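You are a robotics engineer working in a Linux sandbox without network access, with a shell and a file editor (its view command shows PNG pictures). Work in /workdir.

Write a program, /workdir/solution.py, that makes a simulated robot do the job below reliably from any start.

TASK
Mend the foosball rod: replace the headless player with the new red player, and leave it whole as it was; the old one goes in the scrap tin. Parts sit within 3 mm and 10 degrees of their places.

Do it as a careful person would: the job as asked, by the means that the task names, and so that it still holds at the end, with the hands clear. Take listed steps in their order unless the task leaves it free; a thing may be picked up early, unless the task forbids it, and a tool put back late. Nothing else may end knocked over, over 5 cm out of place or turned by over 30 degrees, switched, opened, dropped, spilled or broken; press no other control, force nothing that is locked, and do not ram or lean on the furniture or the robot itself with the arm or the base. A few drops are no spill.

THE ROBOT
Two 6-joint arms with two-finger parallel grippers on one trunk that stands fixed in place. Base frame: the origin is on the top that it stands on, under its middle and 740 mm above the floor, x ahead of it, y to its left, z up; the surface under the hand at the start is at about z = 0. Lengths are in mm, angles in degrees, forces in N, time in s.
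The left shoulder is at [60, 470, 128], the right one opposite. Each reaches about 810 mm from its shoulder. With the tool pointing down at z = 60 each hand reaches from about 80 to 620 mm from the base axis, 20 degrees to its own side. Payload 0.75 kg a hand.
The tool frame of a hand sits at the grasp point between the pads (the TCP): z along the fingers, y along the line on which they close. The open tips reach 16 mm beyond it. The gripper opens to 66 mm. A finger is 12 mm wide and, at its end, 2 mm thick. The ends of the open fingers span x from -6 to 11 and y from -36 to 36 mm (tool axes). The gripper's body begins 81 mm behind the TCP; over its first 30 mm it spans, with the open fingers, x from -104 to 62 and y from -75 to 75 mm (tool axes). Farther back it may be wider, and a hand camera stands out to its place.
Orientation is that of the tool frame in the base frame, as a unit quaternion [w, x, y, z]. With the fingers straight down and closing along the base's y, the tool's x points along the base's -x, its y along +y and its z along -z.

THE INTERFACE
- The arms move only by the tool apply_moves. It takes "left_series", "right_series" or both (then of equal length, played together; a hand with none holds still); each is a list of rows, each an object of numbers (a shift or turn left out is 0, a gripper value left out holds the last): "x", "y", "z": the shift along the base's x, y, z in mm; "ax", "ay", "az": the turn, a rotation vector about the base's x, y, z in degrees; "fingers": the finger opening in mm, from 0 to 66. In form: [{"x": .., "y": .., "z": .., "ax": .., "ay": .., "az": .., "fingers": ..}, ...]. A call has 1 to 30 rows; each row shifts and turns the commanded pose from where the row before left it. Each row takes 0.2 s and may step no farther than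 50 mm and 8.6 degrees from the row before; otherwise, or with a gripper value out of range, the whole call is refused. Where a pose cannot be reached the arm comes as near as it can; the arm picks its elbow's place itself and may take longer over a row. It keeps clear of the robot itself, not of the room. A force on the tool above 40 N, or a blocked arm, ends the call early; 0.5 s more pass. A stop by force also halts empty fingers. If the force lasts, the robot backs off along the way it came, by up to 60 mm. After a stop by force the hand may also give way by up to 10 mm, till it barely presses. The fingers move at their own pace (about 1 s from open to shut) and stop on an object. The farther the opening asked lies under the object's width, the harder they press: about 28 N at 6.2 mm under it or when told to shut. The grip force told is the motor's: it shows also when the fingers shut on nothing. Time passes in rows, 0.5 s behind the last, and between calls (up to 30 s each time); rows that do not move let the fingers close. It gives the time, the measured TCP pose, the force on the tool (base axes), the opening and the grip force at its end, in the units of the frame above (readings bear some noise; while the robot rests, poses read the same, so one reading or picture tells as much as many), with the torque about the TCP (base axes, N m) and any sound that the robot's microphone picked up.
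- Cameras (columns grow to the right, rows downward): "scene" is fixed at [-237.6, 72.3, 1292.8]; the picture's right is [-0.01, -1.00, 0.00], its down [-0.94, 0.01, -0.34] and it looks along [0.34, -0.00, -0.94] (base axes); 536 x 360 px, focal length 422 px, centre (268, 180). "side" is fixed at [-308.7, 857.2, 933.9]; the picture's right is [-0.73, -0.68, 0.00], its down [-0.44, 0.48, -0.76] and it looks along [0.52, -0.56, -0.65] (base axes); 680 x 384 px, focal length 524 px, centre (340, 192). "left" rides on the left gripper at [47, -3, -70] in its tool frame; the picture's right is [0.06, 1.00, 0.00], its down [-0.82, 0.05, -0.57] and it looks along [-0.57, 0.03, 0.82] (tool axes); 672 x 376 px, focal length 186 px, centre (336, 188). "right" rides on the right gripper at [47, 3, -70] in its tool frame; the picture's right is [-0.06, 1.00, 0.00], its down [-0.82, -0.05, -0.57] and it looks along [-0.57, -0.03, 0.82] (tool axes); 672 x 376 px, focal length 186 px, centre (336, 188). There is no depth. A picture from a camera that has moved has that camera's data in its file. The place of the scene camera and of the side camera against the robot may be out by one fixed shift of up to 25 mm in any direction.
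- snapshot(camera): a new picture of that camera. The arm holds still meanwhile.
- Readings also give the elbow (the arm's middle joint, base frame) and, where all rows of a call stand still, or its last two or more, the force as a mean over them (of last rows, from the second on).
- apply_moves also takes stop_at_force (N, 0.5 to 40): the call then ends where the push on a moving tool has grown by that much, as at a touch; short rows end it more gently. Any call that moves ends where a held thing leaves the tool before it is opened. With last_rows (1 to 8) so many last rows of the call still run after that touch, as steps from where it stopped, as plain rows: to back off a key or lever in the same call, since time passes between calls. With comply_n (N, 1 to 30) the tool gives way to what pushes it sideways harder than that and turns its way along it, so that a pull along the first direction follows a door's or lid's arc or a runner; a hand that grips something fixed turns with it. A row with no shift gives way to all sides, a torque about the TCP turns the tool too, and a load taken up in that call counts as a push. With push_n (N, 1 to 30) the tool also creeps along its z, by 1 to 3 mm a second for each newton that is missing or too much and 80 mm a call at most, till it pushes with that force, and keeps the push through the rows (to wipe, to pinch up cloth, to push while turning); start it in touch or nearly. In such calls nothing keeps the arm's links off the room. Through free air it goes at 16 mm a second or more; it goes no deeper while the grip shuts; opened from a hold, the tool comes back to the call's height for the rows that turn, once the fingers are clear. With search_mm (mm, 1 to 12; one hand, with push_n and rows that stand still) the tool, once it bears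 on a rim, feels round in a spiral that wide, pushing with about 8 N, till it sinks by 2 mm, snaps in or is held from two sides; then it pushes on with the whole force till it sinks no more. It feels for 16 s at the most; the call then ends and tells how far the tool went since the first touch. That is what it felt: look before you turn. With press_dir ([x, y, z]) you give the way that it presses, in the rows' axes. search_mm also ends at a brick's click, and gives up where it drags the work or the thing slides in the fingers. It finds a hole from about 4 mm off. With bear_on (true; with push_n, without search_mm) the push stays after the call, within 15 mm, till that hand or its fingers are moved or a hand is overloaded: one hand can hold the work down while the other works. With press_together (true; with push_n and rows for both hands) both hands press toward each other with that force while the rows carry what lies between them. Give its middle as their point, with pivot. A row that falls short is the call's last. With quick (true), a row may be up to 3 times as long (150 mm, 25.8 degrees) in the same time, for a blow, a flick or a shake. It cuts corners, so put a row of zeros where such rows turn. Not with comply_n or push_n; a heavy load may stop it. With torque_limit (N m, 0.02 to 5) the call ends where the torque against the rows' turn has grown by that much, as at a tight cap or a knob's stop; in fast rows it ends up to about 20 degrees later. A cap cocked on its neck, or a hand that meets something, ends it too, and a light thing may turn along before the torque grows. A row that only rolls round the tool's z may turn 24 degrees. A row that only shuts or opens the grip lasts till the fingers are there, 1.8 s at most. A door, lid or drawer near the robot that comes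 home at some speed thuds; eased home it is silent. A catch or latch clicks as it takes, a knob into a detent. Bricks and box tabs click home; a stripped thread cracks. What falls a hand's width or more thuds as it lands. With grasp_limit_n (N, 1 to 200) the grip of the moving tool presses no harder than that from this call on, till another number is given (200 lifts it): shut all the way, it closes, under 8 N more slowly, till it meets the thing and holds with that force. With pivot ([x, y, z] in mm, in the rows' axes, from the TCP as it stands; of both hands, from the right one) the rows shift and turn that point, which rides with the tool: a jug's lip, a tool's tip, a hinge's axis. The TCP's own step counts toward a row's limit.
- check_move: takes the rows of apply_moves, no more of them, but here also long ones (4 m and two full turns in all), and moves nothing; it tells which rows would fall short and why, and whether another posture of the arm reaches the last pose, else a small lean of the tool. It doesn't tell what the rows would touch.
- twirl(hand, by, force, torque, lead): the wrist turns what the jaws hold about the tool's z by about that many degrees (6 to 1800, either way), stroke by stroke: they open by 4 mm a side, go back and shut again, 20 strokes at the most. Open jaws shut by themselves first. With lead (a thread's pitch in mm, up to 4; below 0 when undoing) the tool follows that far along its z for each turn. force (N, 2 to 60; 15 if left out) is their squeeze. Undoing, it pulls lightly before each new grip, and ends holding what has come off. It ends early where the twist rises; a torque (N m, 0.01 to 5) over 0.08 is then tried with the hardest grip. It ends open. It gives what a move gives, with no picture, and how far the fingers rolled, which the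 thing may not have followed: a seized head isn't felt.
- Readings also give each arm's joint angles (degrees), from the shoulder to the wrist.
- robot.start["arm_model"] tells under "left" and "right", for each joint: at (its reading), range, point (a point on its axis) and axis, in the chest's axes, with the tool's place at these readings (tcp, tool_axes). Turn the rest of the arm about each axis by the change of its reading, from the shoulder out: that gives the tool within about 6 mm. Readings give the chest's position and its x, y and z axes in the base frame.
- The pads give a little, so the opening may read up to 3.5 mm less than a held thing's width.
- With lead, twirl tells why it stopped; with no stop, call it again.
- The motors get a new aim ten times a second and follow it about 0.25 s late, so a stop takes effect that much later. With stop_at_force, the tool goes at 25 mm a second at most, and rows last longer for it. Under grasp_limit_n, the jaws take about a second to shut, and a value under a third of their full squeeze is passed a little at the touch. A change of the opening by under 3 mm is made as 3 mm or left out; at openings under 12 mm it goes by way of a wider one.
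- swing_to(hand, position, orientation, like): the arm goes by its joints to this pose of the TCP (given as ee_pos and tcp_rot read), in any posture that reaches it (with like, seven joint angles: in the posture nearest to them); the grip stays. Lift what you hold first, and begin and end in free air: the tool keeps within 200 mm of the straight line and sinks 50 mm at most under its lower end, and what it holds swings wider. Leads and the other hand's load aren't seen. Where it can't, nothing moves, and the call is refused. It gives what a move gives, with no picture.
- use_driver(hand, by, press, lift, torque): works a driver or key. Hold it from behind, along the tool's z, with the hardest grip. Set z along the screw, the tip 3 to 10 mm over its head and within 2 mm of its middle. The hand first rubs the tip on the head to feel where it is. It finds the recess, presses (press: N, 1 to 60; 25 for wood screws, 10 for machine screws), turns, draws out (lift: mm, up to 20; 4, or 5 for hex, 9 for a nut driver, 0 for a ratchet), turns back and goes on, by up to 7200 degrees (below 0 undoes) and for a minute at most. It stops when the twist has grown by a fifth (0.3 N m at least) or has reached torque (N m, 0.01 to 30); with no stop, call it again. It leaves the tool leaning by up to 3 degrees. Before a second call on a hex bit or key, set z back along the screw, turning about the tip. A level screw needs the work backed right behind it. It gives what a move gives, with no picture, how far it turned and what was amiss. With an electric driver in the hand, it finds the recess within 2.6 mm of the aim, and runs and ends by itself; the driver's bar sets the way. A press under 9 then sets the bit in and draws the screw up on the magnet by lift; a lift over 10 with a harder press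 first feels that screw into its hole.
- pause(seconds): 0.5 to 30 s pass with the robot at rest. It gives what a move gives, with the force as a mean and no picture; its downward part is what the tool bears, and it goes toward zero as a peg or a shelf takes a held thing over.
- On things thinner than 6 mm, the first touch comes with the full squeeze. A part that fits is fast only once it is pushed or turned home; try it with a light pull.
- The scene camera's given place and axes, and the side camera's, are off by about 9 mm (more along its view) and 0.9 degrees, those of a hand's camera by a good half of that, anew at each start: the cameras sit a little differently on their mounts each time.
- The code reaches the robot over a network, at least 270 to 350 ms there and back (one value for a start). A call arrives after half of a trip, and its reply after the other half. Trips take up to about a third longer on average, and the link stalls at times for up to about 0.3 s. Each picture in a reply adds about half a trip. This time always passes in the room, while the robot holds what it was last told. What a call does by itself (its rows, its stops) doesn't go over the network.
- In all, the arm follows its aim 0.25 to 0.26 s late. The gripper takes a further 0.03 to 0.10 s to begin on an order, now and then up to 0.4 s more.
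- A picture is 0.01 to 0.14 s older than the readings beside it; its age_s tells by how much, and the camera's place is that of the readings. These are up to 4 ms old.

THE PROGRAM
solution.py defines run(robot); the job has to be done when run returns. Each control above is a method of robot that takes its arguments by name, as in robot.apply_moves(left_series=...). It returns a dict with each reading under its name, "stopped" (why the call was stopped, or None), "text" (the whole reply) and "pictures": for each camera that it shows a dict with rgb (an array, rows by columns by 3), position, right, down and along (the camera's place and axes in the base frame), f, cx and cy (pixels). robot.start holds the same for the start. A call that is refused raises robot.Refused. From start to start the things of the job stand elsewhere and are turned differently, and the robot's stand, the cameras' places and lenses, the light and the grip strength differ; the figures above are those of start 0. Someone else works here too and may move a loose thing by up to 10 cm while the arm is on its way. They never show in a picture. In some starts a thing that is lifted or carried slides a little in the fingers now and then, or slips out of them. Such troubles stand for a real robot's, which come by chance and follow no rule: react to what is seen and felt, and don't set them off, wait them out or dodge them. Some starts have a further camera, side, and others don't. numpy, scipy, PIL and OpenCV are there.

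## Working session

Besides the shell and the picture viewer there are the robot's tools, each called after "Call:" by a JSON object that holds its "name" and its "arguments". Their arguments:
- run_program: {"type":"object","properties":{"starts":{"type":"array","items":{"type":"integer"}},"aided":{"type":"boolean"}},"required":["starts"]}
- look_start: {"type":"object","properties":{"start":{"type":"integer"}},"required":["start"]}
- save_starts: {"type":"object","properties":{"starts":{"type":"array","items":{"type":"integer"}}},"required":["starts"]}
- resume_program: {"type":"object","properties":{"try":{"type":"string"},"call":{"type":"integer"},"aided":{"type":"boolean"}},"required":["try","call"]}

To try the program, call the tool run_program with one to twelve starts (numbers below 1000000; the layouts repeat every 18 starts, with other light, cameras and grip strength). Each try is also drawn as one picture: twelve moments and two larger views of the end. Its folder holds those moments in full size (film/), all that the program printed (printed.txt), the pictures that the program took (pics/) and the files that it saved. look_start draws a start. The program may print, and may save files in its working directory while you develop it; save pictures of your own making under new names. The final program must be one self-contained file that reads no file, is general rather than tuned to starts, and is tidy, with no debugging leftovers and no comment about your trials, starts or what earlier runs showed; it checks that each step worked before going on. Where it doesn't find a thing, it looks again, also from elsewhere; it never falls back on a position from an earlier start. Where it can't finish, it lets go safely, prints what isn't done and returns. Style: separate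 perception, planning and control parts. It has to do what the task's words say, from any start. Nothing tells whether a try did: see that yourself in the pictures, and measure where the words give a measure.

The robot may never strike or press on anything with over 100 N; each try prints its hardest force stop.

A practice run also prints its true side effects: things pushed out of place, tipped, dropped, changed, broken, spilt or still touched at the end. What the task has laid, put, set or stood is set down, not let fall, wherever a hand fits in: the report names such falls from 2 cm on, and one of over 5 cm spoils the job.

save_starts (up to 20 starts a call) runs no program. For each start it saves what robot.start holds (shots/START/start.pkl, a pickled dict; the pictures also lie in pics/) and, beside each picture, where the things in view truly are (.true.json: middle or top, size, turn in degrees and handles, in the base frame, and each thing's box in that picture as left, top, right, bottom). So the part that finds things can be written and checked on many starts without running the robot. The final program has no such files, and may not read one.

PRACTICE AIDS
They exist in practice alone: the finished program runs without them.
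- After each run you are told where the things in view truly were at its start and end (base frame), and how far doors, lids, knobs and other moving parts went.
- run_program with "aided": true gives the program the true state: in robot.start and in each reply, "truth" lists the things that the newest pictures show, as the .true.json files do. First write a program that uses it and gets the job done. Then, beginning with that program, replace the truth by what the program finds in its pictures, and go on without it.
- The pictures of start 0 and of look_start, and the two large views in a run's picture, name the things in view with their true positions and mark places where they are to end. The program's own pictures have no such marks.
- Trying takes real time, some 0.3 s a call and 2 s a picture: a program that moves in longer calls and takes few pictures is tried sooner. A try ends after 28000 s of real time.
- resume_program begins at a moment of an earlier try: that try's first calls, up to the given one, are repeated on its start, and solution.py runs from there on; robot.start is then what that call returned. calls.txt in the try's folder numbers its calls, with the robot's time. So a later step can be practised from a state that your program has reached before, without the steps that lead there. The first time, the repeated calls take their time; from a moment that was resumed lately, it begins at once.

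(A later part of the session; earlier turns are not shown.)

Call:
{"name": "run_program", "arguments": {"starts": [1000,1003,1004,1006,1007,1008,1009,1010,1011,1012], "aided": true}}

```text
start 1000: the program ran to its end; ended at 501 s after 237 calls; force stops 0; side effects: none; picture: runs/026_start1000/film.png
truly, at the start (base frame, mm): rubber buffer middle [140.0, 100.0, 69.0], turned -90.0 degrees; red player middle [140.0, 112.0, 90.0], turned -90.0 degrees; white spacer middle [140.0, 100.0, 117.0], turned -90.0 degrees; red player middle [260.0, 50.0, 14.0], turned 36.0 degrees; white spacer middle [140.0, 100.0, 171.0], turned -90.0 degrees; red player middle [140.0, 112.0, 197.0], turned -90.0 degrees; rubber buffer middle [140.0, 101.0, 219.0], turned -90.0 degrees; yellow end cap middle [140.0, 100.0, 238.0], turned -90.0 degrees; headless player middle [140.0, 122.0, 144.0], turned -90.0 degrees; foot scrap top [190.0, -170.0, 4.0], turned -90.0 degrees; stripped foosball game middle [550.0, -320.0, 50.0], turned -94.0 degrees; foosball rod leaflet middle [468.0, 518.0, 133.0], turned -110.0 degrees; yellow dip pot middle [50.0, -300.0, 19.0], turned -83.0 degrees
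truly, at the end (base frame, mm): rubber buffer middle [140.0, 100.0, 69.0], turned -90.0 degrees; red player middle [140.0, 112.0, 90.0], turned -90.0 degrees; white spacer middle [140.0, 100.0, 117.0], turned -90.0 degrees; red player middle [140.0, 112.0, 144.0], turned -90.0 degrees; white spacer middle [140.0, 101.0, 171.0], turned -89.0 degrees; red player middle [66.0, 90.0, 10.0], turned -93.0 degrees; rubber buffer middle [314.0, 226.0, 7.0], turned -115.0 degrees; yellow end cap middle [215.0, 107.0, 11.0], turned -44.0 degrees; headless player middle [190.0, -168.0, 18.0], turned 83.0 degrees; foot scrap top [190.0, -170.0, 4.0], turned -90.0 degrees; foosball rod leaflet middle [468.0, 518.0, 133.0], turned -110.0 degrees; stripped foosball game middle [550.0, -320.0, 50.0], turned -94.0 degrees; yellow dip pot middle [50.0, -300.0, 19.0], turned -83.0 degrees
DROP upper buffer [286. 177. 148.]
Trying again to take the upper buffer off, as DROPPED.
DROP top player [ 82. 138. 316.]
Trying again to put the top player on, as DROPPED.
Stopped, as no hand has room to take the top player. Not done: put the top player on; put the upper buffer on; put the end cap on; press the cap home; check the rod.
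robot time 501.3 calls 237 cpu 95

start 1003: the program ran to its end; ended at 309 s after 124 calls; force stops 0; side effects: foot broken was dropped, not set down; picture: runs/026_start1003/film.png
truly, at the start (base frame, mm): red player middle [240.0, 212.0, 90.0], turned -90.0 degrees; white spacer middle [240.0, 200.0, 117.0], turned -90.0 degrees; red player middle [50.0, 291.0, 14.0], turned -69.0 degrees; white spacer middle [240.0, 200.0, 171.0], turned -90.0 degrees; red player middle [240.0, 212.0, 197.0], turned -90.0 degrees; rubber buffer middle [240.0, 201.0, 219.0], turned -90.0 degrees; yellow end cap middle [240.0, 200.0, 238.0], turned -90.0 degrees; headless player middle [240.0, 222.0, 144.0], turned -90.0 degrees; foot scrap top [290.0, -70.0, 4.0], turned -90.0 degrees; yellow dip pot middle [150.0, -200.0, 19.0], turned -83.0 degrees
truly, at the end (base frame, mm): rubber buffer middle [240.0, 200.0, 69.0], turned -90.0 degrees; red player middle [240.0, 212.0, 90.0], turned -90.0 degrees; white spacer middle [240.0, 200.0, 117.0], turned -90.0 degrees; red player middle [50.0, 291.0, 14.0], turned -69.0 degrees; white spacer middle [317.0, 326.0, 13.0], turned -89.0 degrees; red player middle [138.0, 137.0, 14.0], turned -89.0 degrees; rubber buffer middle [339.0, 225.0, 7.0], turned 0.0 degrees; yellow end cap middle [394.0, 328.0, 10.0], turned -125.0 degrees; headless player middle [207.0, 117.0, 14.0], turned 70.0 degrees; foot scrap top [290.0, -70.0, 4.0], turned -90.0 degrees; foosball rod leaflet middle [574.0, 556.0, 133.0], turned -86.0 degrees; yellow dip pot middle [150.0, -200.0, 19.0], turned -83.0 degrees
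DROP end cap [338. 246. 171.]
Trying again to take the end cap off, as DROPPED.
DROP headless player [198. 163. 299.]
Trying again to put the headless player in the tin, as DROPPED.
Stopped, as no hand has room to take the headless player. Not done: put the headless player in the tin; put the new player on; put the upper spacer on; put the top player on; put the upper buffer on; put the end cap on; press the cap home; check the rod.
robot time 308.6 calls 124 cpu 83

start 1004: the program ran to its end; ended at 155 s after 52 calls; force stops 0; side effects: none; picture: runs/026_start1004/film.png
truly, at the start (base frame, mm): rubber buffer middle [240.0, 200.0, 69.0], turned -90.0 degrees; red player middle [240.0, 212.0, 90.0], turned -90.0 degrees; white spacer middle [240.0, 200.0, 117.0], turned -90.0 degrees; red player middle [411.0, 429.0, 14.0], turned -76.0 degrees; white spacer middle [240.0, 200.0, 171.0], turned -90.0 degrees; red player middle [240.0, 212.0, 197.0], turned -90.0 degrees; rubber buffer middle [240.0, 201.0, 219.0], turned -90.0 degrees; yellow end cap middle [240.0, 200.0, 238.0], turned -90.0 degrees; headless player middle [240.0, 222.0, 144.0], turned -90.0 degrees; foot scrap top [290.0, -70.0, 4.0], turned -90.0 degrees; yellow dip pot middle [150.0, -200.0, 19.0], turned -83.0 degrees
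truly, at the end (base frame, mm): rubber buffer middle [240.0, 200.0, 69.0], turned -90.0 degrees; red player middle [240.0, 212.0, 90.0], turned -90.0 degrees; white spacer middle [240.0, 200.0, 117.0], turned -90.0 degrees; red player middle [411.0, 429.0, 14.0], turned -76.0 degrees; white spacer middle [240.0, 200.0, 171.0], turned -90.0 degrees; red player middle [240.0, 212.0, 198.0], turned -90.0 degrees; rubber buffer middle [364.0, 41.0, 12.0], turned 171.0 degrees; yellow end cap middle [340.0, 250.0, 11.0], turned -30.0 degrees; headless player middle [240.0, 222.0, 144.0], turned -90.0 degrees; foot scrap top [290.0, -70.0, 4.0], turned -90.0 degrees; foosball rod leaflet middle [591.0, 529.0, 133.0], turned -82.0 degrees; yellow dip pot middle [150.0, -200.0, 19.0], turned -83.0 degrees
DROP upper buffer [147. 142. 148.]
Trying again to take the upper buffer off, as DROPPED.
Stopped, as no hand has room to take the upper buffer. Not done: take the upper buffer off; take the top player off; take the upper spacer off; put the headless player in the tin; put the new player on; put the upper spacer on; put the top player on; put the upper buffer on; put the end cap on; press the cap home; check the rod.
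robot time 155.1 calls 52 cpu 58

start 1006: the program ran to its end; ended at 421 s after 173 calls; force stops 0; side effects: foot broken was dropped, not set down; picture: runs/026_start1006/film.png
truly, at the start (base frame, mm): rubber buffer middle [190.0, 150.0, 69.0], turned -90.0 degrees; red player middle [190.0, 162.0, 90.0], turned -90.0 degrees; white spacer middle [190.0, 150.0, 117.0], turned -90.0 degrees; red player middle [243.0, 29.0, 14.0], turned 78.0 degrees; white spacer middle [190.0, 150.0, 171.0], turned -90.0 degrees; red player middle [190.0, 162.0, 197.0], turned -90.0 degrees; rubber buffer middle [190.0, 151.0, 219.0], turned -90.0 degrees; yellow end cap middle [190.0, 150.0, 238.0], turned -90.0 degrees; headless player middle [190.0, 172.0, 144.0], turned -90.0 degrees; foot scrap top [240.0, -120.0, 4.0], turned -90.0 degrees; yellow dip pot middle [100.0, -250.0, 19.0], turned -83.0 degrees
truly, at the end (base frame, mm): rubber buffer middle [190.0, 150.0, 69.0], turned -90.0 degrees; red player middle [190.0, 162.0, 90.0], turned -90.0 degrees; white spacer middle [190.0, 150.0, 117.0], turned -90.0 degrees; red player middle [243.0, 29.0, 14.0], turned 78.0 degrees; white spacer middle [391.0, 324.0, 13.0], turned -90.0 degrees; red player middle [316.0, 137.0, 14.0], turned -90.0 degrees; rubber buffer middle [88.0, 176.0, 7.0], turned -150.0 degrees; yellow end cap middle [312.0, 237.0, 11.0], turned 8.0 degrees; headless player middle [238.0, -99.0, 18.0], turned -109.0 degrees; foot scrap top [240.0, -120.0, 4.0], turned -90.0 degrees; yellow dip pot middle [100.0, -250.0, 19.0], turned -83.0 degrees; scrap tin middle [240.0, -120.0, 14.0], turned -90.0 degrees; foosball rod leaflet middle [589.0, 623.0, 133.0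], turned -77.0 degrees; stripped foosball game middle [600.0, -270.0, 50.0], turned -94.0 degrees
DROP end cap [240. 189. 285.]
Trying again to take the end cap off, as DROPPED.
DROP headless player [ 238. -137.   91.]
Trying again to put the headless player in the tin, as DROPPED.
Traceback (most recent call last):
  File "solution.py", line 2111, in run
    _plain_run(robot if _STATE.get("echo") else _Recorder(robot))
    ~~~~~~~~~~^^^^^^^^^^^^^^^^^^^^^^^^^^^^^^^^^^^^^^^^^^^^^^^^^^^
  File "solution.py", line 2034, in run
    job.do()
    ~~~~~~^^
  File "solution.py", line 1941, in do
    self.persist(*self.steps[0])
    ~~~~~~~~~~~~^^^^^^^^^^^^^^^^
  File "solution.py", line 1951, in persist
    if step():
       ~~~~^^
  File "solution.py", line 2002, in bring
    self.locate(part, worker)
    ~~~~~~~~~~~^^^^^^^^^^^^^^
  File "solution.py", line 1993, in locate
    self.use(worker if worker.planner.distance(spot) < 620 else self.nearest(spot)).examine(part)
    ~~~~~~~~~~~~~~~~~~~~~~~~~~~~~~~~~~~~~~~~~~~~~~~~~~~~~~~~~~~~~~~~~~~~~~~~~~~~~~~~~~~~~~~^^^^^^
  File "solution.py", line 2095, in outer
    r = inner(self, *a, **k)
  File "solution.py", line 1732, in examine
    if self.eye.see_anywhere(views, part, pool=min) and apart(part.middle(), spot) < 30:
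       ~~~~~~~~~~~~~~~~~~~~~^^^^^^^^^^^^^^^^^^^^^^^
  File "<string>", line 46, in outer
IndexError: list index out of range

robot time 419.9 calls 173 cpu 260

start 1007: the program ran to its end; ended at 286 s after 118 calls; force stops 0; side effects: none; picture: runs/026_start1007/film.png
truly, at the start (base frame, mm): rubber buffer middle [240.0, 200.0, 69.0], turned -90.0 degrees; red player middle [240.0, 212.0, 90.0], turned -90.0 degrees; white spacer middle [240.0, 200.0, 117.0], turned -90.0 degrees; red player middle [215.0, 297.0, 14.0], turned -25.0 degrees; white spacer middle [240.0, 200.0, 171.0], turned -90.0 degrees; red player middle [240.0, 212.0, 197.0], turned -90.0 degrees; rubber buffer middle [240.0, 201.0, 219.0], turned -90.0 degrees; yellow end cap middle [240.0, 200.0, 238.0], turned -90.0 degrees; headless player middle [240.0, 222.0, 144.0], turned -90.0 degrees; foot scrap top [290.0, -70.0, 4.0], turned -90.0 degrees; yellow dip pot middle [150.0, -200.0, 19.0], turned -83.0 degrees
truly, at the end (base frame, mm): rubber buffer middle [240.0, 200.0, 69.0], turned -90.0 degrees; red player middle [240.0, 212.0, 90.0], turned -90.0 degrees; white spacer middle [240.0, 200.0, 117.0], turned -90.0 degrees; red player middle [215.0, 297.0, 14.0], turned -25.0 degrees; white spacer middle [384.0, 379.0, 13.0], turned -91.0 degrees; red player middle [365.0, 190.0, 14.0], turned -90.0 degrees; rubber buffer middle [139.0, 172.0, 7.0], turned -150.0 degrees; yellow end cap middle [363.0, 279.0, 10.0], turned 178.0 degrees; headless player middle [287.0, 372.0, 14.0], turned -90.0 degrees; foot scrap top [290.0, -70.0, 4.0], turned -90.0 degrees; foosball rod leaflet middle [615.0, 533.0, 133.0], turned -107.0 degrees; yellow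 dip pot middle [150.0, -200.0, 19.0], turned -83.0 degrees
DROP end cap [343. 252. 144.]
Trying again to take the end cap off, as DROPPED.
Stopped, as there is no room on the table for the headless player. Not done: put the headless player in the tin; put the new player on; put the upper spacer on; put the top player on; put the upper buffer on; put the end cap on; press the cap home; check the rod.
robot time 285.6 calls 118 cpu 89

start 1008: the program ran to its end; ended at 905 s after 465 calls; force stops 1, the hardest at 64 N; side effects: none; picture: runs/026_start1008/film.png
truly, at the start (base frame, mm): rubber buffer middle [140.0, 100.0, 69.0], turned -90.0 degrees; red player middle [140.0, 112.0, 90.0], turned -90.0 degrees; white spacer middle [140.0, 100.0, 117.0], turned -90.0 degrees; red player middle [145.0, 238.0, 14.0], turned 155.0 degrees; white spacer middle [140.0, 100.0, 171.0], turned -90.0 degrees; red player middle [140.0, 112.0, 197.0], turned -90.0 degrees; rubber buffer middle [140.0, 101.0, 219.0], turned -90.0 degrees; yellow end cap middle [140.0, 100.0, 238.0], turned -90.0 degrees; headless player middle [140.0, 122.0, 144.0], turned -90.0 degrees; foot scrap top [190.0, -170.0, 4.0], turned -90.0 degrees; stripped foosball game middle [550.0, -320.0, 50.0], turned -94.0 degrees; foosball rod leaflet middle [451.0, 542.0, 133.0], turned -97.0 degrees; yellow dip pot middle [50.0, -300.0, 19.0], turned -83.0 degrees; scrap tin middle [190.0, -170.0, 14.0], turned -90.0 degrees
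truly, at the end (base frame, mm): rubber buffer middle [140.0, 100.0, 69.0], turned -90.0 degrees; red player middle [140.0, 112.0, 90.0], turned -90.0 degrees; white spacer middle [140.0, 100.0, 117.0], turned -90.0 degrees; red player middle [140.0, 112.0, 144.0], turned -90.0 degrees; white spacer middle [141.0, 100.0, 171.0], turned -89.0 degrees; red player middle [140.0, 112.0, 197.0], turned -90.0 degrees; rubber buffer middle [139.0, 100.0, 219.0], turned 0.0 degrees; yellow end cap middle [140.0, 100.0, 238.0], turned 66.0 degrees; headless player middle [189.0, -169.0, 18.0], turned -102.0 degrees; foot scrap top [190.0, -170.0, 4.0], turned -90.0 degrees; foosball rod leaflet middle [451.0, 542.0, 133.0], turned -97.0 degrees; yellow dip pot middle [50.0, -300.0, 19.0], turned -83.0 degrees; stripped foosball game middle [550.0, -320.0, 50.0], turned -94.0 degrees; scrap tin middle [190.0, -170.0, 14.0], turned -90.0 degrees
DROP end cap [252. 122. 190.]
Trying again to take the end cap off, as DROPPED.
DROP new player [ 91. 232. 314.]
Trying again to put the new player on, as DROPPED.
DROP upper buffer [ 36. 179. 202.]
Trying again to put the upper buffer on, as DROPPED.
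Trying again to put the upper buffer on, as the arm stopped: stopped in row 1 (left hand): the force on the tool passed its limit at 64 N (the readings are from after the stop); the commanded pose is now the measured one.
robot time 904.6 calls 465 cpu 143

start 1009: the program ran to its end; ended at 713 s after 364 calls; force stops 0; side effects: none; picture: runs/026_start1009/film.png
truly, at the start (base frame, mm): rubber buffer middle [240.0, 200.0, 69.0], turned -90.0 degrees; red player middle [240.0, 212.0, 90.0], turned -90.0 degrees; white spacer middle [240.0, 200.0, 117.0], turned -90.0 degrees; red player middle [340.0, 225.0, 14.0], turned 74.0 degrees; white spacer middle [240.0, 200.0, 171.0], turned -90.0 degrees; red player middle [240.0, 212.0, 197.0], turned -90.0 degrees; rubber buffer middle [240.0, 201.0, 219.0], turned -90.0 degrees; yellow end cap middle [240.0, 200.0, 238.0], turned -90.0 degrees; headless player middle [240.0, 222.0, 144.0], turned -90.0 degrees; foot scrap top [290.0, -70.0, 4.0], turned -90.0 degrees; yellow dip pot middle [150.0, -200.0, 19.0], turned -83.0 degrees
truly, at the end (base frame, mm): rubber buffer middle [240.0, 200.0, 69.0], turned -90.0 degrees; red player middle [239.0, 212.0, 90.0], turned -85.0 degrees; white spacer middle [240.0, 200.0, 117.0], turned -87.0 degrees; red player middle [240.0, 212.0, 144.0], turned -89.0 degrees; white spacer middle [240.0, 201.0, 171.0], turned -88.0 degrees; red player middle [239.0, 212.0, 197.0], turned -85.0 degrees; rubber buffer middle [240.0, 200.0, 218.0], turned 23.0 degrees; yellow end cap middle [240.0, 200.0, 238.0], turned 26.0 degrees; headless player middle [292.0, -69.0, 18.0], turned -91.0 degrees; foot scrap top [290.0, -70.0, 4.0], turned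 -90.0 degrees; yellow dip pot middle [150.0, -200.0, 19.0], turned -83.0 degrees; foosball rod leaflet middle [647.0, 557.0, 133.0], turned -83.0 degrees
DROP end cap [159. 134. 146.]
Trying again to take the end cap off, as DROPPED.
DROP end cap [ 11. 124.  92.]
Trying again to take the end cap off, as DROPPED.
DROP upper buffer [254. 213. 285.]
Trying again to put the upper buffer on, as DROPPED.
robot time 713.3 calls 364 cpu 137

start 1010: the program ran to its end; ended at 809 s after 403 calls; force stops 0; side effects: none; picture: runs/026_start1010/film.png
truly, at the start (base frame, mm): rubber buffer middle [240.0, 100.0, 69.0], turned -90.0 degrees; red player middle [240.0, 112.0, 90.0], turned -90.0 degrees; white spacer middle [240.0, 100.0, 117.0], turned -90.0 degrees; red player middle [190.0, -19.0, 14.0], turned 160.0 degrees; white spacer middle [240.0, 100.0, 171.0], turned -90.0 degrees; red player middle [240.0, 112.0, 197.0], turned -90.0 degrees; rubber buffer middle [240.0, 101.0, 219.0], turned -90.0 degrees; yellow end cap middle [240.0, 100.0, 238.0], turned -90.0 degrees; headless player middle [240.0, 122.0, 144.0], turned -90.0 degrees; foot scrap top [290.0, -170.0, 4.0], turned -90.0 degrees; yellow dip pot middle [150.0, -300.0, 19.0], turned -83.0 degrees; foosball rod leaflet middle [626.0, 439.0, 133.0], turned -97.0 degrees; scrap tin middle [290.0, -170.0, 14.0], turned -90.0 degrees
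truly, at the end (base frame, mm): rubber buffer middle [240.0, 100.0, 69.0], turned -90.0 degrees; red player middle [240.0, 112.0, 90.0], turned -90.0 degrees; white spacer middle [240.0, 100.0, 117.0], turned -90.0 degrees; red player middle [240.0, 112.0, 144.0], turned -90.0 degrees; white spacer middle [240.0, 99.0, 171.0], turned 112.0 degrees; red player middle [240.0, 112.0, 197.0], turned -90.0 degrees; rubber buffer middle [240.0, 99.0, 219.0], turned -89.0 degrees; yellow end cap middle [240.0, 100.0, 238.0], turned -90.0 degrees; headless player middle [290.0, -169.0, 18.0], turned -97.0 degrees; foot scrap top [290.0, -170.0, 4.0], turned -90.0 degrees; yellow dip pot middle [150.0, -300.0, 19.0], turned -83.0 degrees; foosball rod leaflet middle [626.0, 439.0, 133.0], turned -97.0 degrees; scrap tin middle [290.0, -170.0, 14.0], turned -90.0 degrees
Trying again to put the headless player in the tin, as it is not where it was.
DROP upper spacer [219. 102. 292.]
Trying again to put the upper spacer on, as DROPPED.
Trying again to put the upper spacer on, as it has slid in the fingers.
DROP upper spacer [415. 270.  82.]
Trying again to put the upper spacer on, as DROPPED.
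DROP upper spacer [396. 255.  69.]
Trying again to put the upper spacer on, as DROPPED.
robot time 809.1 calls 403 cpu 169

start 1011: the program ran to its end; ended at 712 s after 365 calls; force stops 0; side effects: foot cabinet was pushed out of place; picture: runs/026_start1011/film.png
truly, at the start (base frame, mm): rubber buffer middle [140.0, 100.0, 69.0], turned -90.0 degrees; red player middle [140.0, 112.0, 90.0], turned -90.0 degrees; white spacer middle [140.0, 100.0, 117.0], turned -90.0 degrees; red player middle [260.0, 76.0, 14.0], turned -51.0 degrees; white spacer middle [140.0, 100.0, 171.0], turned -90.0 degrees; red player middle [140.0, 112.0, 197.0], turned -90.0 degrees; rubber buffer middle [140.0, 101.0, 219.0], turned -90.0 degrees; yellow end cap middle [140.0, 100.0, 238.0], turned -90.0 degrees; headless player middle [140.0, 122.0, 144.0], turned -90.0 degrees; foot scrap top [190.0, -170.0, 4.0], turned -90.0 degrees; stripped foosball game middle [550.0, -320.0, 50.0], turned -94.0 degrees; yellow dip pot middle [50.0, -300.0, 19.0], turned -83.0 degrees
truly, at the end (base frame, mm): rubber buffer middle [140.0, 100.0, 69.0], turned -90.0 degrees; red player middle [140.0, 112.0, 90.0], turned -90.0 degrees; white spacer middle [140.0, 100.0, 117.0], turned -90.0 degrees; red player middle [140.0, 112.0, 144.0], turned -90.0 degrees; white spacer middle [140.0, 101.0, 171.0], turned -177.0 degrees; red player middle [140.0, 112.0, 197.0], turned -90.0 degrees; rubber buffer middle [140.0, 99.0, 219.0], turned -91.0 degrees; yellow end cap middle [140.0, 100.0, 238.0], turned -84.0 degrees; headless player middle [190.0, -168.0, 18.0], turned 84.0 degrees; foot scrap top [190.0, -170.0, 4.0], turned -90.0 degrees; foosball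 rod leaflet middle [601.0, 509.0, 133.0], turned -94.0 degrees; stripped foosball game middle [542.0, -262.0, 50.0], turned -97.0 degrees; yellow dip pot middle [50.0, -300.0, 19.0], turned -83.0 degrees
DROP upper spacer [181. 164. 307.]
Trying again to take the upper spacer off, as DROPPED.
DROP upper spacer [280. 253.  80.]
Trying again to take the upper spacer off, as DROPPED.
DROP upper spacer [228. 307.  92.]
Trying again to put the upper spacer on, as DROPPED.
Trying again to put the upper spacer on, as it is not where it was.
robot time 712.3 calls 365 cpu 126

start 1012: the program ran to its end; ended at 762 s after 387 calls; force stops 0; side effects: none; picture: runs/026_start1012/film.png
truly, at the start (base frame, mm): red player middle [240.0, 162.0, 90.0], turned -90.0 degrees; white spacer middle [240.0, 150.0, 117.0], turned -90.0 degrees; red player middle [96.0, 177.0, 14.0], turned -19.0 degrees; white spacer middle [240.0, 150.0, 171.0], turned -90.0 degrees; red player middle [240.0, 162.0, 197.0], turned -90.0 degrees; rubber buffer middle [240.0, 151.0, 219.0], turned -90.0 degrees; yellow end cap middle [240.0, 150.0, 238.0], turned -90.0 degrees; headless player middle [240.0, 172.0, 144.0], turned -90.0 degrees; foot scrap top [290.0, -120.0, 4.0], turned -90.0 degrees; yellow dip pot middle [150.0, -250.0, 19.0], turned -83.0 degrees
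truly, at the end (base frame, mm): rubber buffer middle [240.0, 150.0, 69.0], turned -90.0 degrees; red player middle [240.0, 162.0, 90.0], turned -90.0 degrees; white spacer middle [239.0, 150.0, 117.0], turned -91.0 degrees; red player middle [240.0, 162.0, 144.0], turned -90.0 degrees; white spacer middle [240.0, 150.0, 171.0], turned -22.0 degrees; red player middle [240.0, 162.0, 197.0], turned -90.0 degrees; rubber buffer middle [240.0, 151.0, 219.0], turned -90.0 degrees; yellow end cap middle [240.0, 150.0, 238.0], turned -85.0 degrees; headless player middle [292.0, -120.0, 18.0], turned -96.0 degrees; foot scrap top [290.0, -120.0, 4.0], turned -90.0 degrees; yellow dip pot middle [150.0, -250.0, 19.0], turned -83.0 degrees
DROP top player [390. 303.  96.]
Trying again to take the top player off, as DROPPED.
DROP upper spacer [355. 129. 130.]
Trying again to take the upper spacer off, as DROPPED.
DROP new player [123. 198. 237.]
Trying again to put the new player on, as DROPPED.
robot time 761.7 calls 387 cpu 150
```

```bash
cd /workdir; for s in 1004 1007; do echo "#### $s"; grep -E "====|!|see_anywhere|sees_bare" runs/026_start$s/trace.txt | tail -22 | cut -c1-210; done
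```

```text
#### 1004
[  0    0.0 c   10] find_stand> ==== left
[ 10   32.6 c   40] see_anywhere< True [426.2 433.3  -0.2] yaw -74.5 tilt 0.0 q 0.76 sc 0.66 body 0.66 shown 1.00
[ 10   32.6 c   40] examine> ==== left new player loose [426.2 433.3  -0.2] yaw -74.5 tilt 0.0
[ 14   67.5 c   46] see_anywhere< True [424.2 430.2  -0.6] yaw -74.9 tilt 0.0 q 0.89 sc 0.83 body 0.83 shown 1.00
[ 14   67.5 c   46] take> ==== left end cap rod [255.8 210.6 227. ] yaw -88.6 tilt 0.0 grip [255.8 210.6 249. ] y-89 l0 r0 gap 43
[ 20   86.2 c   48] park> ==== left end cap hand [256.1 210.9 227.9] yaw -88.6 tilt 0.5
[ 24   96.1 c   50] sees_bare< True
[ 30  105.7 c   50] take> ==== left upper buffer rod [255.8 210.6 212. ] yaw -88.6 tilt 0.0 grip [255.8 210.6 232.5] y-89 l0 r0 gap 47
[ 36  117.9 c   52] park> ==== left upper buffer hand [256.1 210.8 211.7] yaw -88.6 tilt 0.1
[ 41  128.6 c   53] ==== DROP upper buffer [146.6 141.6 147.5]
[ 41  128.6 c   53] travel! Setback DROPPED
[ 41  128.6 c   53] park! Setback DROPPED
[ 41  128.6 c   53] recover> ==== left
[ 43  131.9 c   53] find> ==== left upper buffer None [162.4 141.4 126.8] yaw -88.6 tilt 0.3
[ 45  134.7 c   54] see_anywhere< False [162.4 141.4 126.8] yaw -88.6 tilt 0.3 q 0.22 sc 0.33 body 0.54 shown 1.00
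[ 47  139.8 c   56] see_anywhere< True [153.5 437.   12.5] yaw 123.0 tilt 90.0 q 0.94 sc 0.49 body 0.49 shown 1.00
[ 47  139.8 c   56] examine> ==== left upper buffer loose [153.5 437.   12.5] yaw 123.0 tilt 90.0
[ 51  149.7 c   58] see_anywhere< True [167.8 440.1  12.6] yaw 125.3 tilt 90.0 q 0.58 sc 0.63 body 0.79 shown 0.47
#### 1007
[ 25   96.8 c   52] recover> ==== left
[ 27  100.0 c   52] find> ==== left end cap None [348.7 247.5 122.6] yaw -31.3 tilt 0.3
[ 29  102.6 c   55] see_anywhere< True [327.4 212.3  10.9] yaw 173.0 tilt 90.0 q 0.50 sc 0.77 body 0.92 shown 1.00
[ 29  102.6 c   55] examine> ==== left end cap loose [327.4 212.3  10.9] yaw 173.0 tilt 90.0
[ 33  112.2 c   63] see_anywhere< True [325.7 213.3  10.3] yaw 79.7 tilt 90.0 q 0.68 sc 0.84 body 0.96 shown 1.00
[ 33  112.2 c   63] take> ==== left end cap loose [325.7 213.3  10.3] yaw 79.7 tilt 90.0 grip [318.1 210.4  21.9] y-6 l-15 r0 gap 53
[ 41  131.5 c   65] park> ==== left end cap hand [331.3 208.2   8.7] yaw 111.2 tilt 89.9
[ 45  140.1 c   67] sees_bare< True
[ 52  151.4 c   67] take> ==== left upper buffer rod [247.6 199.4 212. ] yaw -91.4 tilt 0.0 grip [247.6 199.4 232.5] y-91 l0 r0 gap 47
[ 58  163.2 c   69] park> ==== left upper buffer hand [247.  200.2 212.3] yaw -91.3 tilt 0.3
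[ 62  174.5 c   72] sees_bare< True
[ 68  183.6 c   72] take> ==== left top player rod [247.6 199.4 184. ] yaw -91.4 tilt 0.0 grip [247.6 199.4 213. ] y-91 l0 r0 gap 41
[ 74  195.4 c   74] park> ==== left top player hand [248.  199.  183.4] yaw -91.0 tilt 0.2
[ 78  204.6 c   76] sees_bare< True
[ 84  213.7 c   76] take> ==== left upper spacer rod [247.6 199.4 158. ] yaw -91.4 tilt 0.0 grip [247.6 199.4 182. ] y-91 l0 r0 gap 40
[ 90  224.9 c   78] park> ==== left upper spacer hand [247.1 199.5 156.7] yaw -91.3 tilt 0.1
[ 94  234.6 c   79] sees_bare< True
[100  243.6 c   80] take> ==== left headless player rod [247.6 199.4 130. ] yaw -91.4 tilt 0.0 grip [247.6 199.4 165.5] y-91 l0 r0 gap 41
[106  255.4 c   81] park> ==== left headless player hand [248.2 199.3 129.2] yaw -91.2 tilt 0.3
[108  259.7 c   87] park! Trouble there is no room on the table for the headless player
[108  259.7 c   87] park> ==== left headless player hand [247.4 198.9 262.9] yaw -91.3 tilt 0.3
[111  271.9 c   89] sees_bare< True
```

```bash
cd /workdir; for s in 1011; do echo "#### $s"; grep -E "====|!|hints" runs/026_start$s/trace.txt | cut -c1-190; done; echo; echo "#### 1006"; tail -30 runs/026_start1006/trace.txt | cut -c1-200
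```

```text
#### 1011
[  0    0.0 c    8] find_stand> ==== left
[ 10   30.9 c   34] examine> ==== left new player loose [261.2  59.8  -0.1] yaw -51.0 tilt 0.0
[ 14   60.9 c   41] take> ==== left end cap rod [133.6  94.5 227. ] yaw -90.5 tilt 0.0 grip [133.6  94.5 249. ] y-90 l0 r0 gap 43
[ 20   78.0 c   42] park> ==== left end cap hand [133.5  94.5 227.2] yaw -90.8 tilt 0.3
[ 31   96.8 c   44] take> ==== left upper buffer rod [133.6  94.5 212. ] yaw -90.5 tilt 0.0 grip [133.6  94.5 232.5] y-90 l0 r0 gap 47
[ 37  107.6 c   46] park> ==== left upper buffer hand [133.3  95.1 212.5] yaw -90.4 tilt 0.3
[ 47  128.3 c   50] take> ==== left top player rod [133.6  94.5 184. ] yaw -90.5 tilt 0.0 grip [133.6  94.5 213. ] y-90 l0 r0 gap 41
[ 53  139.5 c   51] park> ==== left top player hand [133.7  94.3 184. ] yaw -90.4 tilt 0.3
[ 63  157.8 c   53] take> ==== left upper spacer rod [133.6  94.5 158. ] yaw -90.5 tilt 0.0 grip [133.6  94.5 182. ] y-90 l0 r0 gap 40
[ 69  169.7 c   55] park> ==== left upper spacer hand [133.9  95.  157.7] yaw -90.7 tilt 0.1
[ 74  180.8 c   57] ==== DROP upper spacer [180.9 163.9 307.2]
[ 74  180.8 c   57] travel! Setback DROPPED
[ 74  180.8 c   57] park! Setback DROPPED
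[ 74  180.8 c   57] recover> ==== left
[ 76  184.0 c   57] find> ==== left upper spacer None [166.6 163.  286.7] yaw -90.3 tilt 1.2
[ 79  190.8 c   58] find_stand> ==== right
[ 89  214.5 c   61] examine> ==== right upper spacer loose [ 583.3 -635.     9.6] yaw -49.9 tilt 90.0
[ 93  225.2 c   62] examine> ==== right upper spacer loose [ 552.7 -527.9    8.8] yaw -83.8 tilt 90.0
[ 97  233.7 c   63] find> ==== right upper spacer None [ 552.7 -527.9    8.8] yaw -83.8 tilt 90.0
[100  247.3 c   65] examine> ==== left upper spacer loose [311.3 415.9   9.2] yaw -74.1 tilt 90.0
[104  253.5 c   66] take> ==== left upper spacer loose [309.2 409.1   9.4] yaw -152.1 tilt 90.0 grip [312.8 411.7  17.8] y36 l45 r-0 gap 40
[112  266.4 c   67] park> ==== left upper spacer hand [329.6 422.4   9.7] yaw -24.2 tilt 89.9
[117  283.4 c   74] ==== DROP upper spacer [280.  252.8  79.8]
[117  283.4 c   74] travel! Setback DROPPED
[117  283.4 c   74] park! Setback DROPPED
[117  283.4 c   74] recover> ==== left
[119  286.7 c   74] find> ==== left upper spacer None [266.8 257.6  58. ] yaw 128.9 tilt 23.4
[121  289.4 c   75] examine> ==== left upper spacer loose [300.9 297.1   9.3] yaw -160.5 tilt 90.0
[125  296.9 c   77] take> ==== left upper spacer loose [301.9 298.8   9.8] yaw 123.6 tilt 90.0 grip [308.  311.4  20.7] y-47 l25 r-0 gap 48
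[133  311.3 c   78] park> ==== left upper spacer hand [319.4 315.6  10.3] yaw -20.2 tilt 89.8
[143  326.9 c   79] take> ==== left headless player rod [133.6  94.5 130. ] yaw -90.5 tilt 0.0 grip [133.6  94.5 165.5] y-90 l0 r0 gap 41
[149  338.4 c   80] park> ==== left headless player hand [132.9  94.4 129.8] yaw -90.3 tilt 0.1
[160  365.2 c   82] take> ==== right headless player loose [232.7  -6.9  -0.1] yaw 29.1 tilt 0.0 grip [232.7  -6.9  27.9] y29 l0 r0 gap 41
[168  377.9 c   83] scrap> ==== right headless player hand [231.8  -6.7   0.4] yaw 29.7 tilt 0.5
[185  406.4 c   85] take> ==== left new player loose [261.1  59.2  -0.6] yaw -51.1 tilt 0.0 grip [261.1  59.2  28.4] y-51 l0 r0 gap 41
[193  418.7 c   86] fit> ==== left new player hand [260.4  59.4  -0. ] yaw -51.5 tilt 0.4
[195  421.4 c   86] thread> ==== left new player hand [259.8  56.8  55.3] yaw -51.9 tilt 0.4
[210  445.8 c   88] take> ==== left upper spacer loose [246.8 273.7   9.6] yaw 89.8 tilt 90.0 grip [225.4 273.7  18.1] y-0 l45 r-0 gap 40
[219  463.3 c   90] fit> ==== left upper spacer hand [244.  270.2   9.8] yaw 89.5 tilt 90.0
[221  466.4 c   90] park> ==== left upper spacer hand [185.1 268.   66.4] yaw 89.6 tilt 89.7
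[225  480.9 c   98] ==== DROP upper spacer [228.1 306.7  92. ]
[225  480.9 c   98] travel! Setback DROPPED
[225  480.9 c   98] park! Setback DROPPED
[225  480.9 c   98] fit! Setback DROPPED
[225  480.9 c   98] recover> ==== left
[227  484.0 c   98] find> ==== left upper spacer None [220.6 305.1  70.8] yaw 125.1 tilt 44.2
[229  486.5 c   99] examine> ==== left upper spacer loose [192.9 346.6   0.7] yaw 125.1 tilt 0.0
[233  493.9 c  103] take> ==== left upper spacer loose [192.1 346.3   0.8] yaw 125.1 tilt 0.0 grip [192.1 346.3  24.8] y-30 l0 r0 gap 40
[235  501.1 c  103] take! Setback it is not where it was
[235  501.1 c  103] recover> ==== left
[237  504.6 c  103] find> ==== left upper spacer None [192.1 346.3   0.8] yaw 125.1 tilt 0.0
[239  506.8 c  105] examine> ==== left upper spacer loose [110.1 297.5   0.4] yaw 125.1 tilt 0.0
[243  514.7 c  110] take> ==== left upper spacer loose [109.8 298.1   0.6] yaw 125.1 tilt 0.0 grip [109.8 298.1  24.6] y-60 l0 r0 gap 40
[251  531.1 c  111] fit> ==== left upper spacer hand [108.8 298.2   3.2] yaw 125.2 tilt 0.2
[253  533.8 c  111] thread> ==== left upper spacer hand [109.6 300.   55.3] yaw 125.1 tilt 0.3
[268  557.9 c  113] take> ==== left top player loose [335.6 245.8   0.5] yaw -90.0 tilt 0.0 grip [335.6 245.8  29.5] y-90 l0 r0 gap 41
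[276  570.5 c  114] fit> ==== left top player hand [335.2 247.8   1.2] yaw -90.9 tilt 0.3
[278  573.2 c  115] thread> ==== left top player hand [335.6 248.9  52.6] yaw -90.6 tilt 1.2
[299  605.8 c  117] take> ==== left upper buffer loose [ 33.7 193.2   0.4] yaw -90.5 tilt 0.0 grip [ 33.7 193.2  20.9] y-90 l0 r0 gap 47
[307  621.0 c  119] fit> ==== left upper buffer hand [ 32.  194.8   2.5] yaw -90.1 tilt 0.2
[309  623.7 c  119] thread> ==== left upper buffer hand [ 31.8 193.7  54.4] yaw -90.3 tilt 0.6
[325  650.3 c  121] take> ==== left end cap loose [259.7 169.2  -0.8] yaw -90.4 tilt 0.0 grip [259.7 169.2  21.2] y-90 l0 r0 gap 43
[333  662.8 c  122] fit> ==== left end cap hand [260.  169.4  -1.5] yaw -90.8 tilt 0.3
[335  665.4 c  123] thread> ==== left end cap hand [258.7 170.4  55.7] yaw -90.8 tilt 0.4
[350  688.5 c  125] press_home> ==== left end cap rod [133.7  94.6 227.5] yaw -90.5 tilt 0.0

#### 1006
[153  347.7 c   85] travel< goal [ 219.6 -147.   130. ] y64 l0 r0 miss [-2.  -0.1  2.4] rot [ 0.6 -0.2 -0.5] F [0.6 1.8 6.3] gap 65.9
[155  351.4 c   85] travel< goal [ 253.6 -141.8  130. ] y134 l0 r0 miss [-1.9 -0.9 -2. ] rot [-0.3  1.3 -0. ] F [-5.3 -8.2 -2.4] gap 65.9
[156  351.4 c   85] anchor< True [ 1.1 -1.  -0.4 -0.  -0.  -0.2] q 0.80 n 213
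[156  351.4 c   90] see_anywhere< False [ 232.9 -120.1    3.1] yaw -108.9 tilt 0.0 q 0.08 sc 0.33 body 0.34 shown 0.93
[156  351.4 c   90] find> ==== right headless player None [ 232.9 -120.1    3.1] yaw -108.9 tilt 0.0
[157  359.6 c   90] travel< goal [ 221.3 -168.1  220. ] y62 l0 r0 miss [ 0.1 -0.7 -0.5] rot [ 0.5 -0.2 -0.1] F [ 1.6  1.1 -6.9] gap 65.9
[158  359.6 c   91] see_anywhere< False [ 232.9 -120.1    3.1] yaw -108.9 tilt 0.0 q 0.29 sc 0.40 body 0.44 shown 0.98
[159  365.6 c   91] travel< goal [ 259.1 -160.2  220. ] y142 l0 r0 miss [-1.3 -0.8  1.3] rot [0.2 1.1 0.1] F [ -8.4 -11.9  -7.4] gap 65.9
[160  365.6 c   92] anchor< False [0. 0. 0. 0. 0. 0.] q 0.92 n 74
[160  365.6 c   92] anchor< False [0. 0. 0. 0. 0. 0.] q 0.92 n 73
[160  365.6 c   95] see_anywhere< False [ 232.9 -120.1    3.1] yaw -108.9 tilt 0.0 q 0.55 sc 0.61 body 0.70 shown 0.55
[161  375.3 c   95] travel< goal [ 207.  -132.3  220. ] y-18 l0 r0 miss [ 0.5 -1.   0.2] rot [-0.3 -0.6  0.2] F [-1.7 -7.5 -1.8] gap 65.9
[162  375.3 c  101] see_anywhere< False [ 232.9 -120.1    3.1] yaw -108.9 tilt 0.0 q 0.15 sc 0.27 body 0.44 shown 0.22
[163  385.2 c  101] travel< goal [ 289.9 -469.8  323. ] y0 l0 r0 miss [-0.5 -0.6  4.4] rot [ 0. -1.  0.] F [10.7  0.8  7.4] gap 65.9
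[165  385.2 c  111] hints< [array([289. , 141.3,   0.2]), array([221.3,  69.2,  -0.1])]
[166  401.5 c  111] travel< goal [218.8 -45.9 220. ] y69 l0 r0 miss [-0.  -3.3 -2.4] rot [ 0.1  0.1 -0.4] F [ -5.9 -17.4  -5.3] gap 65.9
[167  401.5 c  112] anchor< True [ 0.3 -0.2 -0.3 -0.1  0.1 -0.1] q 0.89 n 146
[167  401.5 c  115] see_anywhere< False [ 232.9 -120.1    3.1] yaw -108.9 tilt 0.0 q 0.28 sc 0.31 body 0.32 shown 0.92
[168  407.9 c  115] travel< goal [212.7  40.5 170. ] y73 l0 r0 miss [ 1.6  2.4 -4. ] rot [ 0.6  0.1 -0.1] F [ -7.  -29.1  -9.9] gap 65.9
[169  407.9 c  115] anchor< True [ 0.3  0.1 -0.1 -0.   0.1  0. ] q 0.82 n 307
[169  407.9 c  117] see_anywhere< False [ 232.9 -120.1    3.1] yaw -108.9 tilt 0.0 q 0.54 sc 0.48 body 0.64 shown 0.44
[170  414.1 c  117] travel< goal [  18.2 -233.4  220. ] y100 l0 r0 miss [ 0.5 -0.4  2.2] rot [ 0.2  0.1 -0.3] F [-1.6 11.6  7.1] gap 65.9
[171  414.1 c  117] anchor< True [-0.  -0.4  0.1  0.   0.1  0. ] q 0.91 n 141
[171  414.1 c  120] see_anywhere< False [ 232.9 -120.1    3.1] yaw -108.9 tilt 0.0 q 0.22 sc 0.26 body 0.31 shown 1.00
[172  419.9 c  120] travel< goal [ 197.6 -273.2  220. ] y55 l0 r0 miss [-1.6 -0.2  0.9] rot [ 0.2 -0.1  0.4] F [1.7 5.1 2.4] gap 65.9
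[173  419.9 c  125] see_anywhere< True [-116.7   51.9   25.9] yaw -83.4 tilt 88.2 q 0.54 sc 0.66 body 0.81 shown 0.60
[173  419.9 c  125] examine> ==== right headless player loose [-116.7   51.9   25.9] yaw -83.4 tilt 88.2
[173  419.9 c  171] travel! NoWay there is no free way for the arm
[173  419.9 c  219] travel! NoWay there is no free way for the arm
[173  419.9 c  260] travel! NoWay there is no free way for the arm
```

View /workdir/runs/026_start1011/film.png

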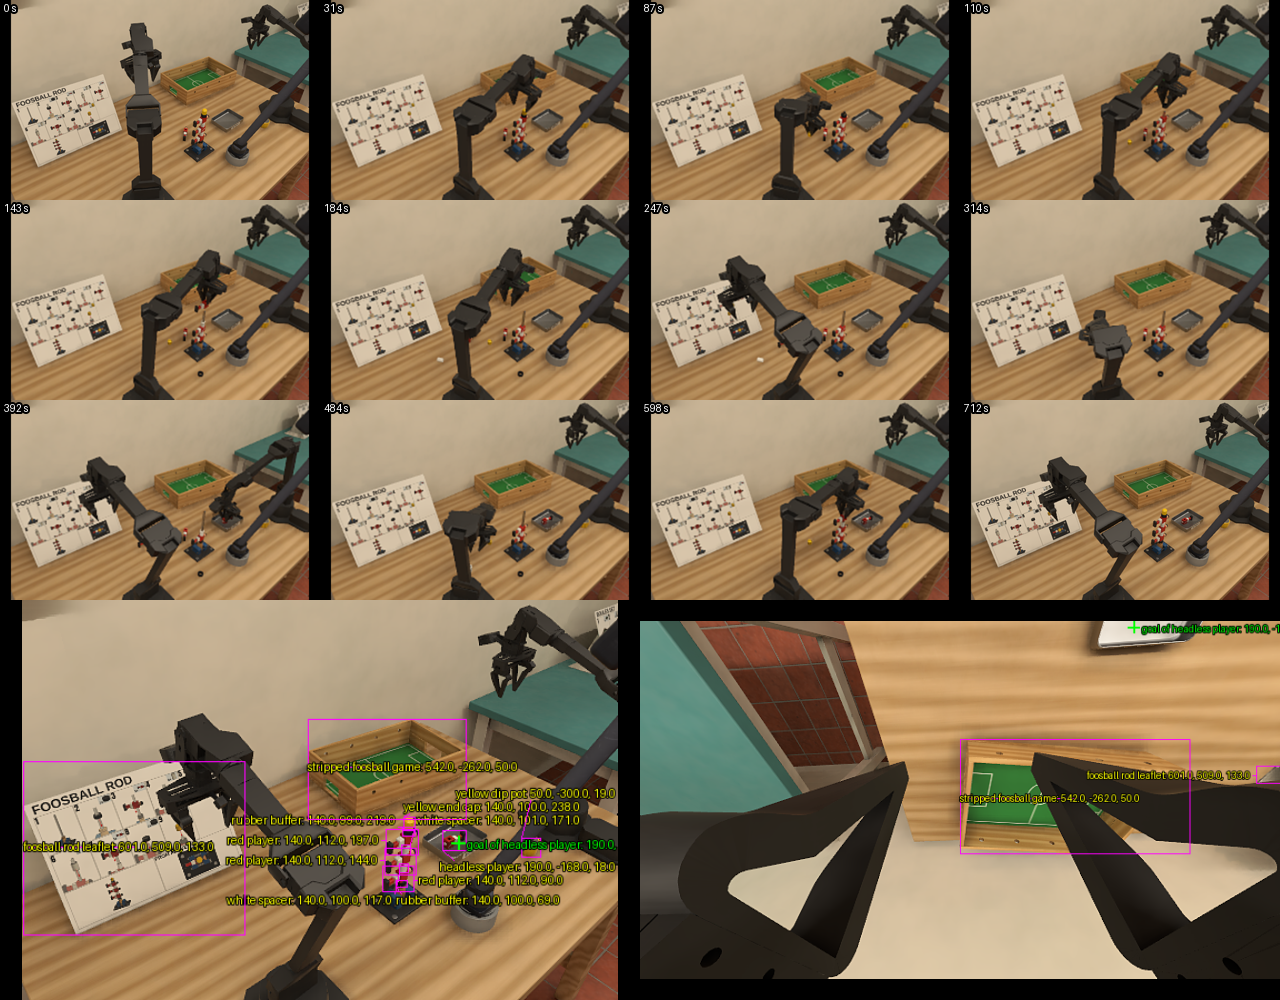

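```bash
cd /workdir; awk -F'[][]' '{split($2,a," "); if (a[1]>=76 && a[1]<=100) print}' runs/026_start1011/trace.txt | grep -v anchor | cut -c1-190; echo "#### 1008"; grep -n -B14 -A10 "force on the tool" runs/026_start1008/trace.txt | grep -v anchor | cut -c1-220 | head -40
```

```text
[ 76  184.0 c   57] fingers< 40.0 -> 40.0 at [166.7 163.  309. ] F [  3.2 -14.1  10. ]
[ 76  184.0 c   57] find> ==== left upper spacer None [166.6 163.  286.7] yaw -90.3 tilt 1.2
[ 77  186.1 c   57] travel< goal [156.9 191.  220. ] y-71 l0 r0 miss [-1.1  4.6  6.5] rot [-0.7 -0.5  0.1] F [  4.1 -13.3   5.9] gap 66.0
[ 78  186.1 c   58] see_anywhere< True [ 583.3 -635.     9.6] yaw -49.9 tilt 90.0 q 0.62 sc 0.72 body 0.91 shown 1.00
[ 79  190.8 c   58] travel< goal [290.2 470.1 323. ] y0 l0 r0 miss [0.7 2.2 2.7] rot [-0.8 -0.  -0. ] F [-0.7 -0.3 -9.4] gap 66.0
[ 79  190.8 c   58] find_stand> ==== right
[ 80  195.9 c   58] travel< goal [175.8  -7.  230. ] y113 l0 r0 miss [-0.2  2.9  0.2] rot [0.5 0.8 0.5] F [ -5.4 -19.5  -7.8] gap 66.0
[ 81  195.9 c   59] meet_stand< True q 0.86 sc 0.61 body 0.69 shown 1.00
[ 82  200.8 c   59] travel< goal [119.4 -14.6 300. ] y45 l0 r0 miss [-0.4 -0.9 -4. ] rot [-1.2 -0.6 -0.1] F [ -2.5 -22.5 -14.9] gap 66.0
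[ 84  207.7 c   60] travel< goal [217.3  23.1 170. ] y180 l0 r0 miss [ 0.3  0.6 -1.4] rot [-0.4  0.9 -0.4] F [2.4 6.9 6.1] gap 66.0
[ 86  211.1 c   60] travel< goal [142.3 -15.1 295. ] y135 l0 r0 miss [-2.2  1.7  2.1] rot [ 0.5  0.6 -0.4] F [ 1.   4.5 -3.6] gap 66.0
[ 88  214.5 c   60] travel< goal [132.7 -15.5 285. ] y90 l0 r0 miss [-0.6  0.9  2.2] rot [ 0.9 -0.1  0. ] F [ 6.8 28.3 14. ] gap 66.0
[ 89  214.5 c   61] find_stand< mountq 0.97
[ 89  214.5 c   61] examine> ==== right upper spacer loose [ 583.3 -635.     9.6] yaw -49.9 tilt 90.0
[ 90  221.4 c   61] travel< goal [ 567.  -622.4  130. ] y-17 l0 r0 miss [-3.2  1.9  2.8] rot [-0.1 -0.8  0.1] F [ 0.6 -0.1  4.7] gap 66.0
[ 92  225.2 c   61] travel< goal [ 577.7 -655.1  130. ] y53 l0 r0 miss [ -1.8  -0.3 -23.8] rot [ 1.3  2.2 -0.1] F [13.7 -3.4  0.2] gap 66.0
[ 93  225.2 c   62] see_anywhere< True [ 552.7 -527.9    8.8] yaw -83.8 tilt 90.0 q 0.71 sc 0.77 body 0.89 shown 0.44
[ 93  225.2 c   62] examine> ==== right upper spacer loose [ 552.7 -527.9    8.8] yaw -83.8 tilt 90.0
[ 94  229.9 c   62] travel< goal [ 523.7 -512.2  130. ] y-5 l0 r0 miss [ -6.2 -19.   19.3] rot [-1.9 -2.5 -1.6] F [-18.7 -10.1   6.2] gap 64.5
[ 96  233.7 c   62] travel< goal [ 540.8 -542.1  130. ] y65 l0 r0 miss [ 0.1  3.1 -2.2] rot [0.9 0.5 0.1] F [-19.7   2.5  -3.9] gap 66.0
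[ 97  233.7 c   63] see_anywhere< False [ 552.7 -527.9    8.8] yaw -83.8 tilt 90.0 q 0.31 sc 0.69 body 0.93 shown 1.00
[ 97  233.7 c   63] find> ==== right upper spacer None [ 552.7 -527.9    8.8] yaw -83.8 tilt 90.0
[ 98  240.6 c   63] travel< goal [133.5 -34.5 220. ] y80 l0 r0 miss [ -5.7   4.3 -24. ] rot [-2.5  0.6  0.6] F [ 1.6  1.9 -6.4] gap 66.0
[ 99  240.6 c   65] see_anywhere< True [311.3 415.9   9.2] yaw -74.1 tilt 90.0 q 0.53 sc 0.58 body 0.58 shown 1.00
[100  247.3 c   65] travel< goal [ 290.2 -469.9  323. ] y0 l0 r0 miss [ 0.5  1.  10.3] rot [ 0.1 -1.9 -0.1] F [10.4  2.1  8.7] gap 66.0
[100  247.3 c   65] examine> ==== left upper spacer loose [311.3 415.9   9.2] yaw -74.1 tilt 90.0
#### 1008
477-[354  705.3 c  121] move< goal [  2.4 210.9  18.5] miss [ 2.3  1.5 -0.1] rot [0.5 0.  0.2] F [ 0.3 11.5  8.8] gap 21.4
478-[355  706.8 c  121] move< goal [  2.4 210.9  15. ] miss [2.4 1.4 2.1] rot [-0.1  0.3  0.5] F [ 8.6  9.2 18.7] gap 21.4
479-[356  707.9 c  122] STOPPED time_s: 707.9
480-left_ee_pos: [2.7, 208.8, 22.4]
481-left_tcp_rot: [0.105, 0.876, 0.277, -0.38]
482-left_wrist_force: [-2.0, 0.9, 0.5]
483-left_mean force: [8.12, 10.67, 21.18]
484-left_wrist_torque: [-0.05, 0.13, -0.17]
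485-left_finger_gap: 43.5
486-left_finger_force: 0.1
487-left_joint angles: [70.7, -0.1, 0.0, 153.5, 77.4, 46.1, -140.7]
488-left_elbow: [79.9, 414.0, 427.9]
489-right_ee_pos: [264.0, -481.7, 326.1]
490-right_tcp_rot: [-0.
491:[356  707.9 c  122] fingers! Setback the arm stopped: stopped in row 1 (left hand): the force on the tool passed its limit at 64 N (the readings are from after the stop); the commanded pose is now the measured one
492:[356  707.9 c  122] park! Setback the arm stopped: stopped in row 1 (left hand): the force on the tool passed its limit at 64 N (the readings are from after the stop); the commanded pose is now the measured one
493:[356  707.9 c  122] fit! Setback the arm stopped: stopped in row 1 (left hand): the force on the tool passed its limit at 64 N (the readings are from after the stop); the commanded pose is now the measured one
494-[356  707.9 c  122] recover> ==== left
495-[358  711.4 c  122] move< goal [ 49.3 244.1  71.4] miss [ 4.1 -6.5  3.9] rot [-0.7 -0.3  2.1] F [ -1.6  -1.5 -11.8] gap 24.1
496-[358  711.4 c  122] fit> ==== left upper buffer hand [ 45.8 241.2  58.1] yaw -148.2 tilt 8.1
498-[359  711.4 c  122] see_held< False in_hand [ 6.4 -0.1 15. ] slant 53.1 pose [ 47.2 235.4  58.5] yaw -145.8 tilt 7.6 q 0.19 sc 0.43 body 0.43 shown 1.00
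499-[359  711.4 c  122] park> ==== left upper buffer hand [ 47.2 235.4  58.5] yaw -145.8 tilt 7.6
500-[360  711.4 c  122] see_held< False in_hand [ 6.4 -0.1 15. ] slant 53.1 pose [ 47.5 235.1  58.7] yaw -145.8 tilt 7.6 q 0.18 sc 0.41 body 0.41 shown 1.00
501-[362  724.1 c  124] travel< goal [-15.8 204.9  71.5] y2 l45 r0 miss [ 5.8 -6.3  1.4] rot [ 0.9 -1.5  1.7] F [ 8.2 11.1 -0.6] gap 24.1
503-[363  724.1 c  125] see_held< False in_hand [ 6.4 -0.1 15. ] slant 53.1 pose [ -4.7 198.   57.8] yaw 3.9 tilt 6.4 q 0.18 sc 0.20 body 0.28 shown 1.00
```

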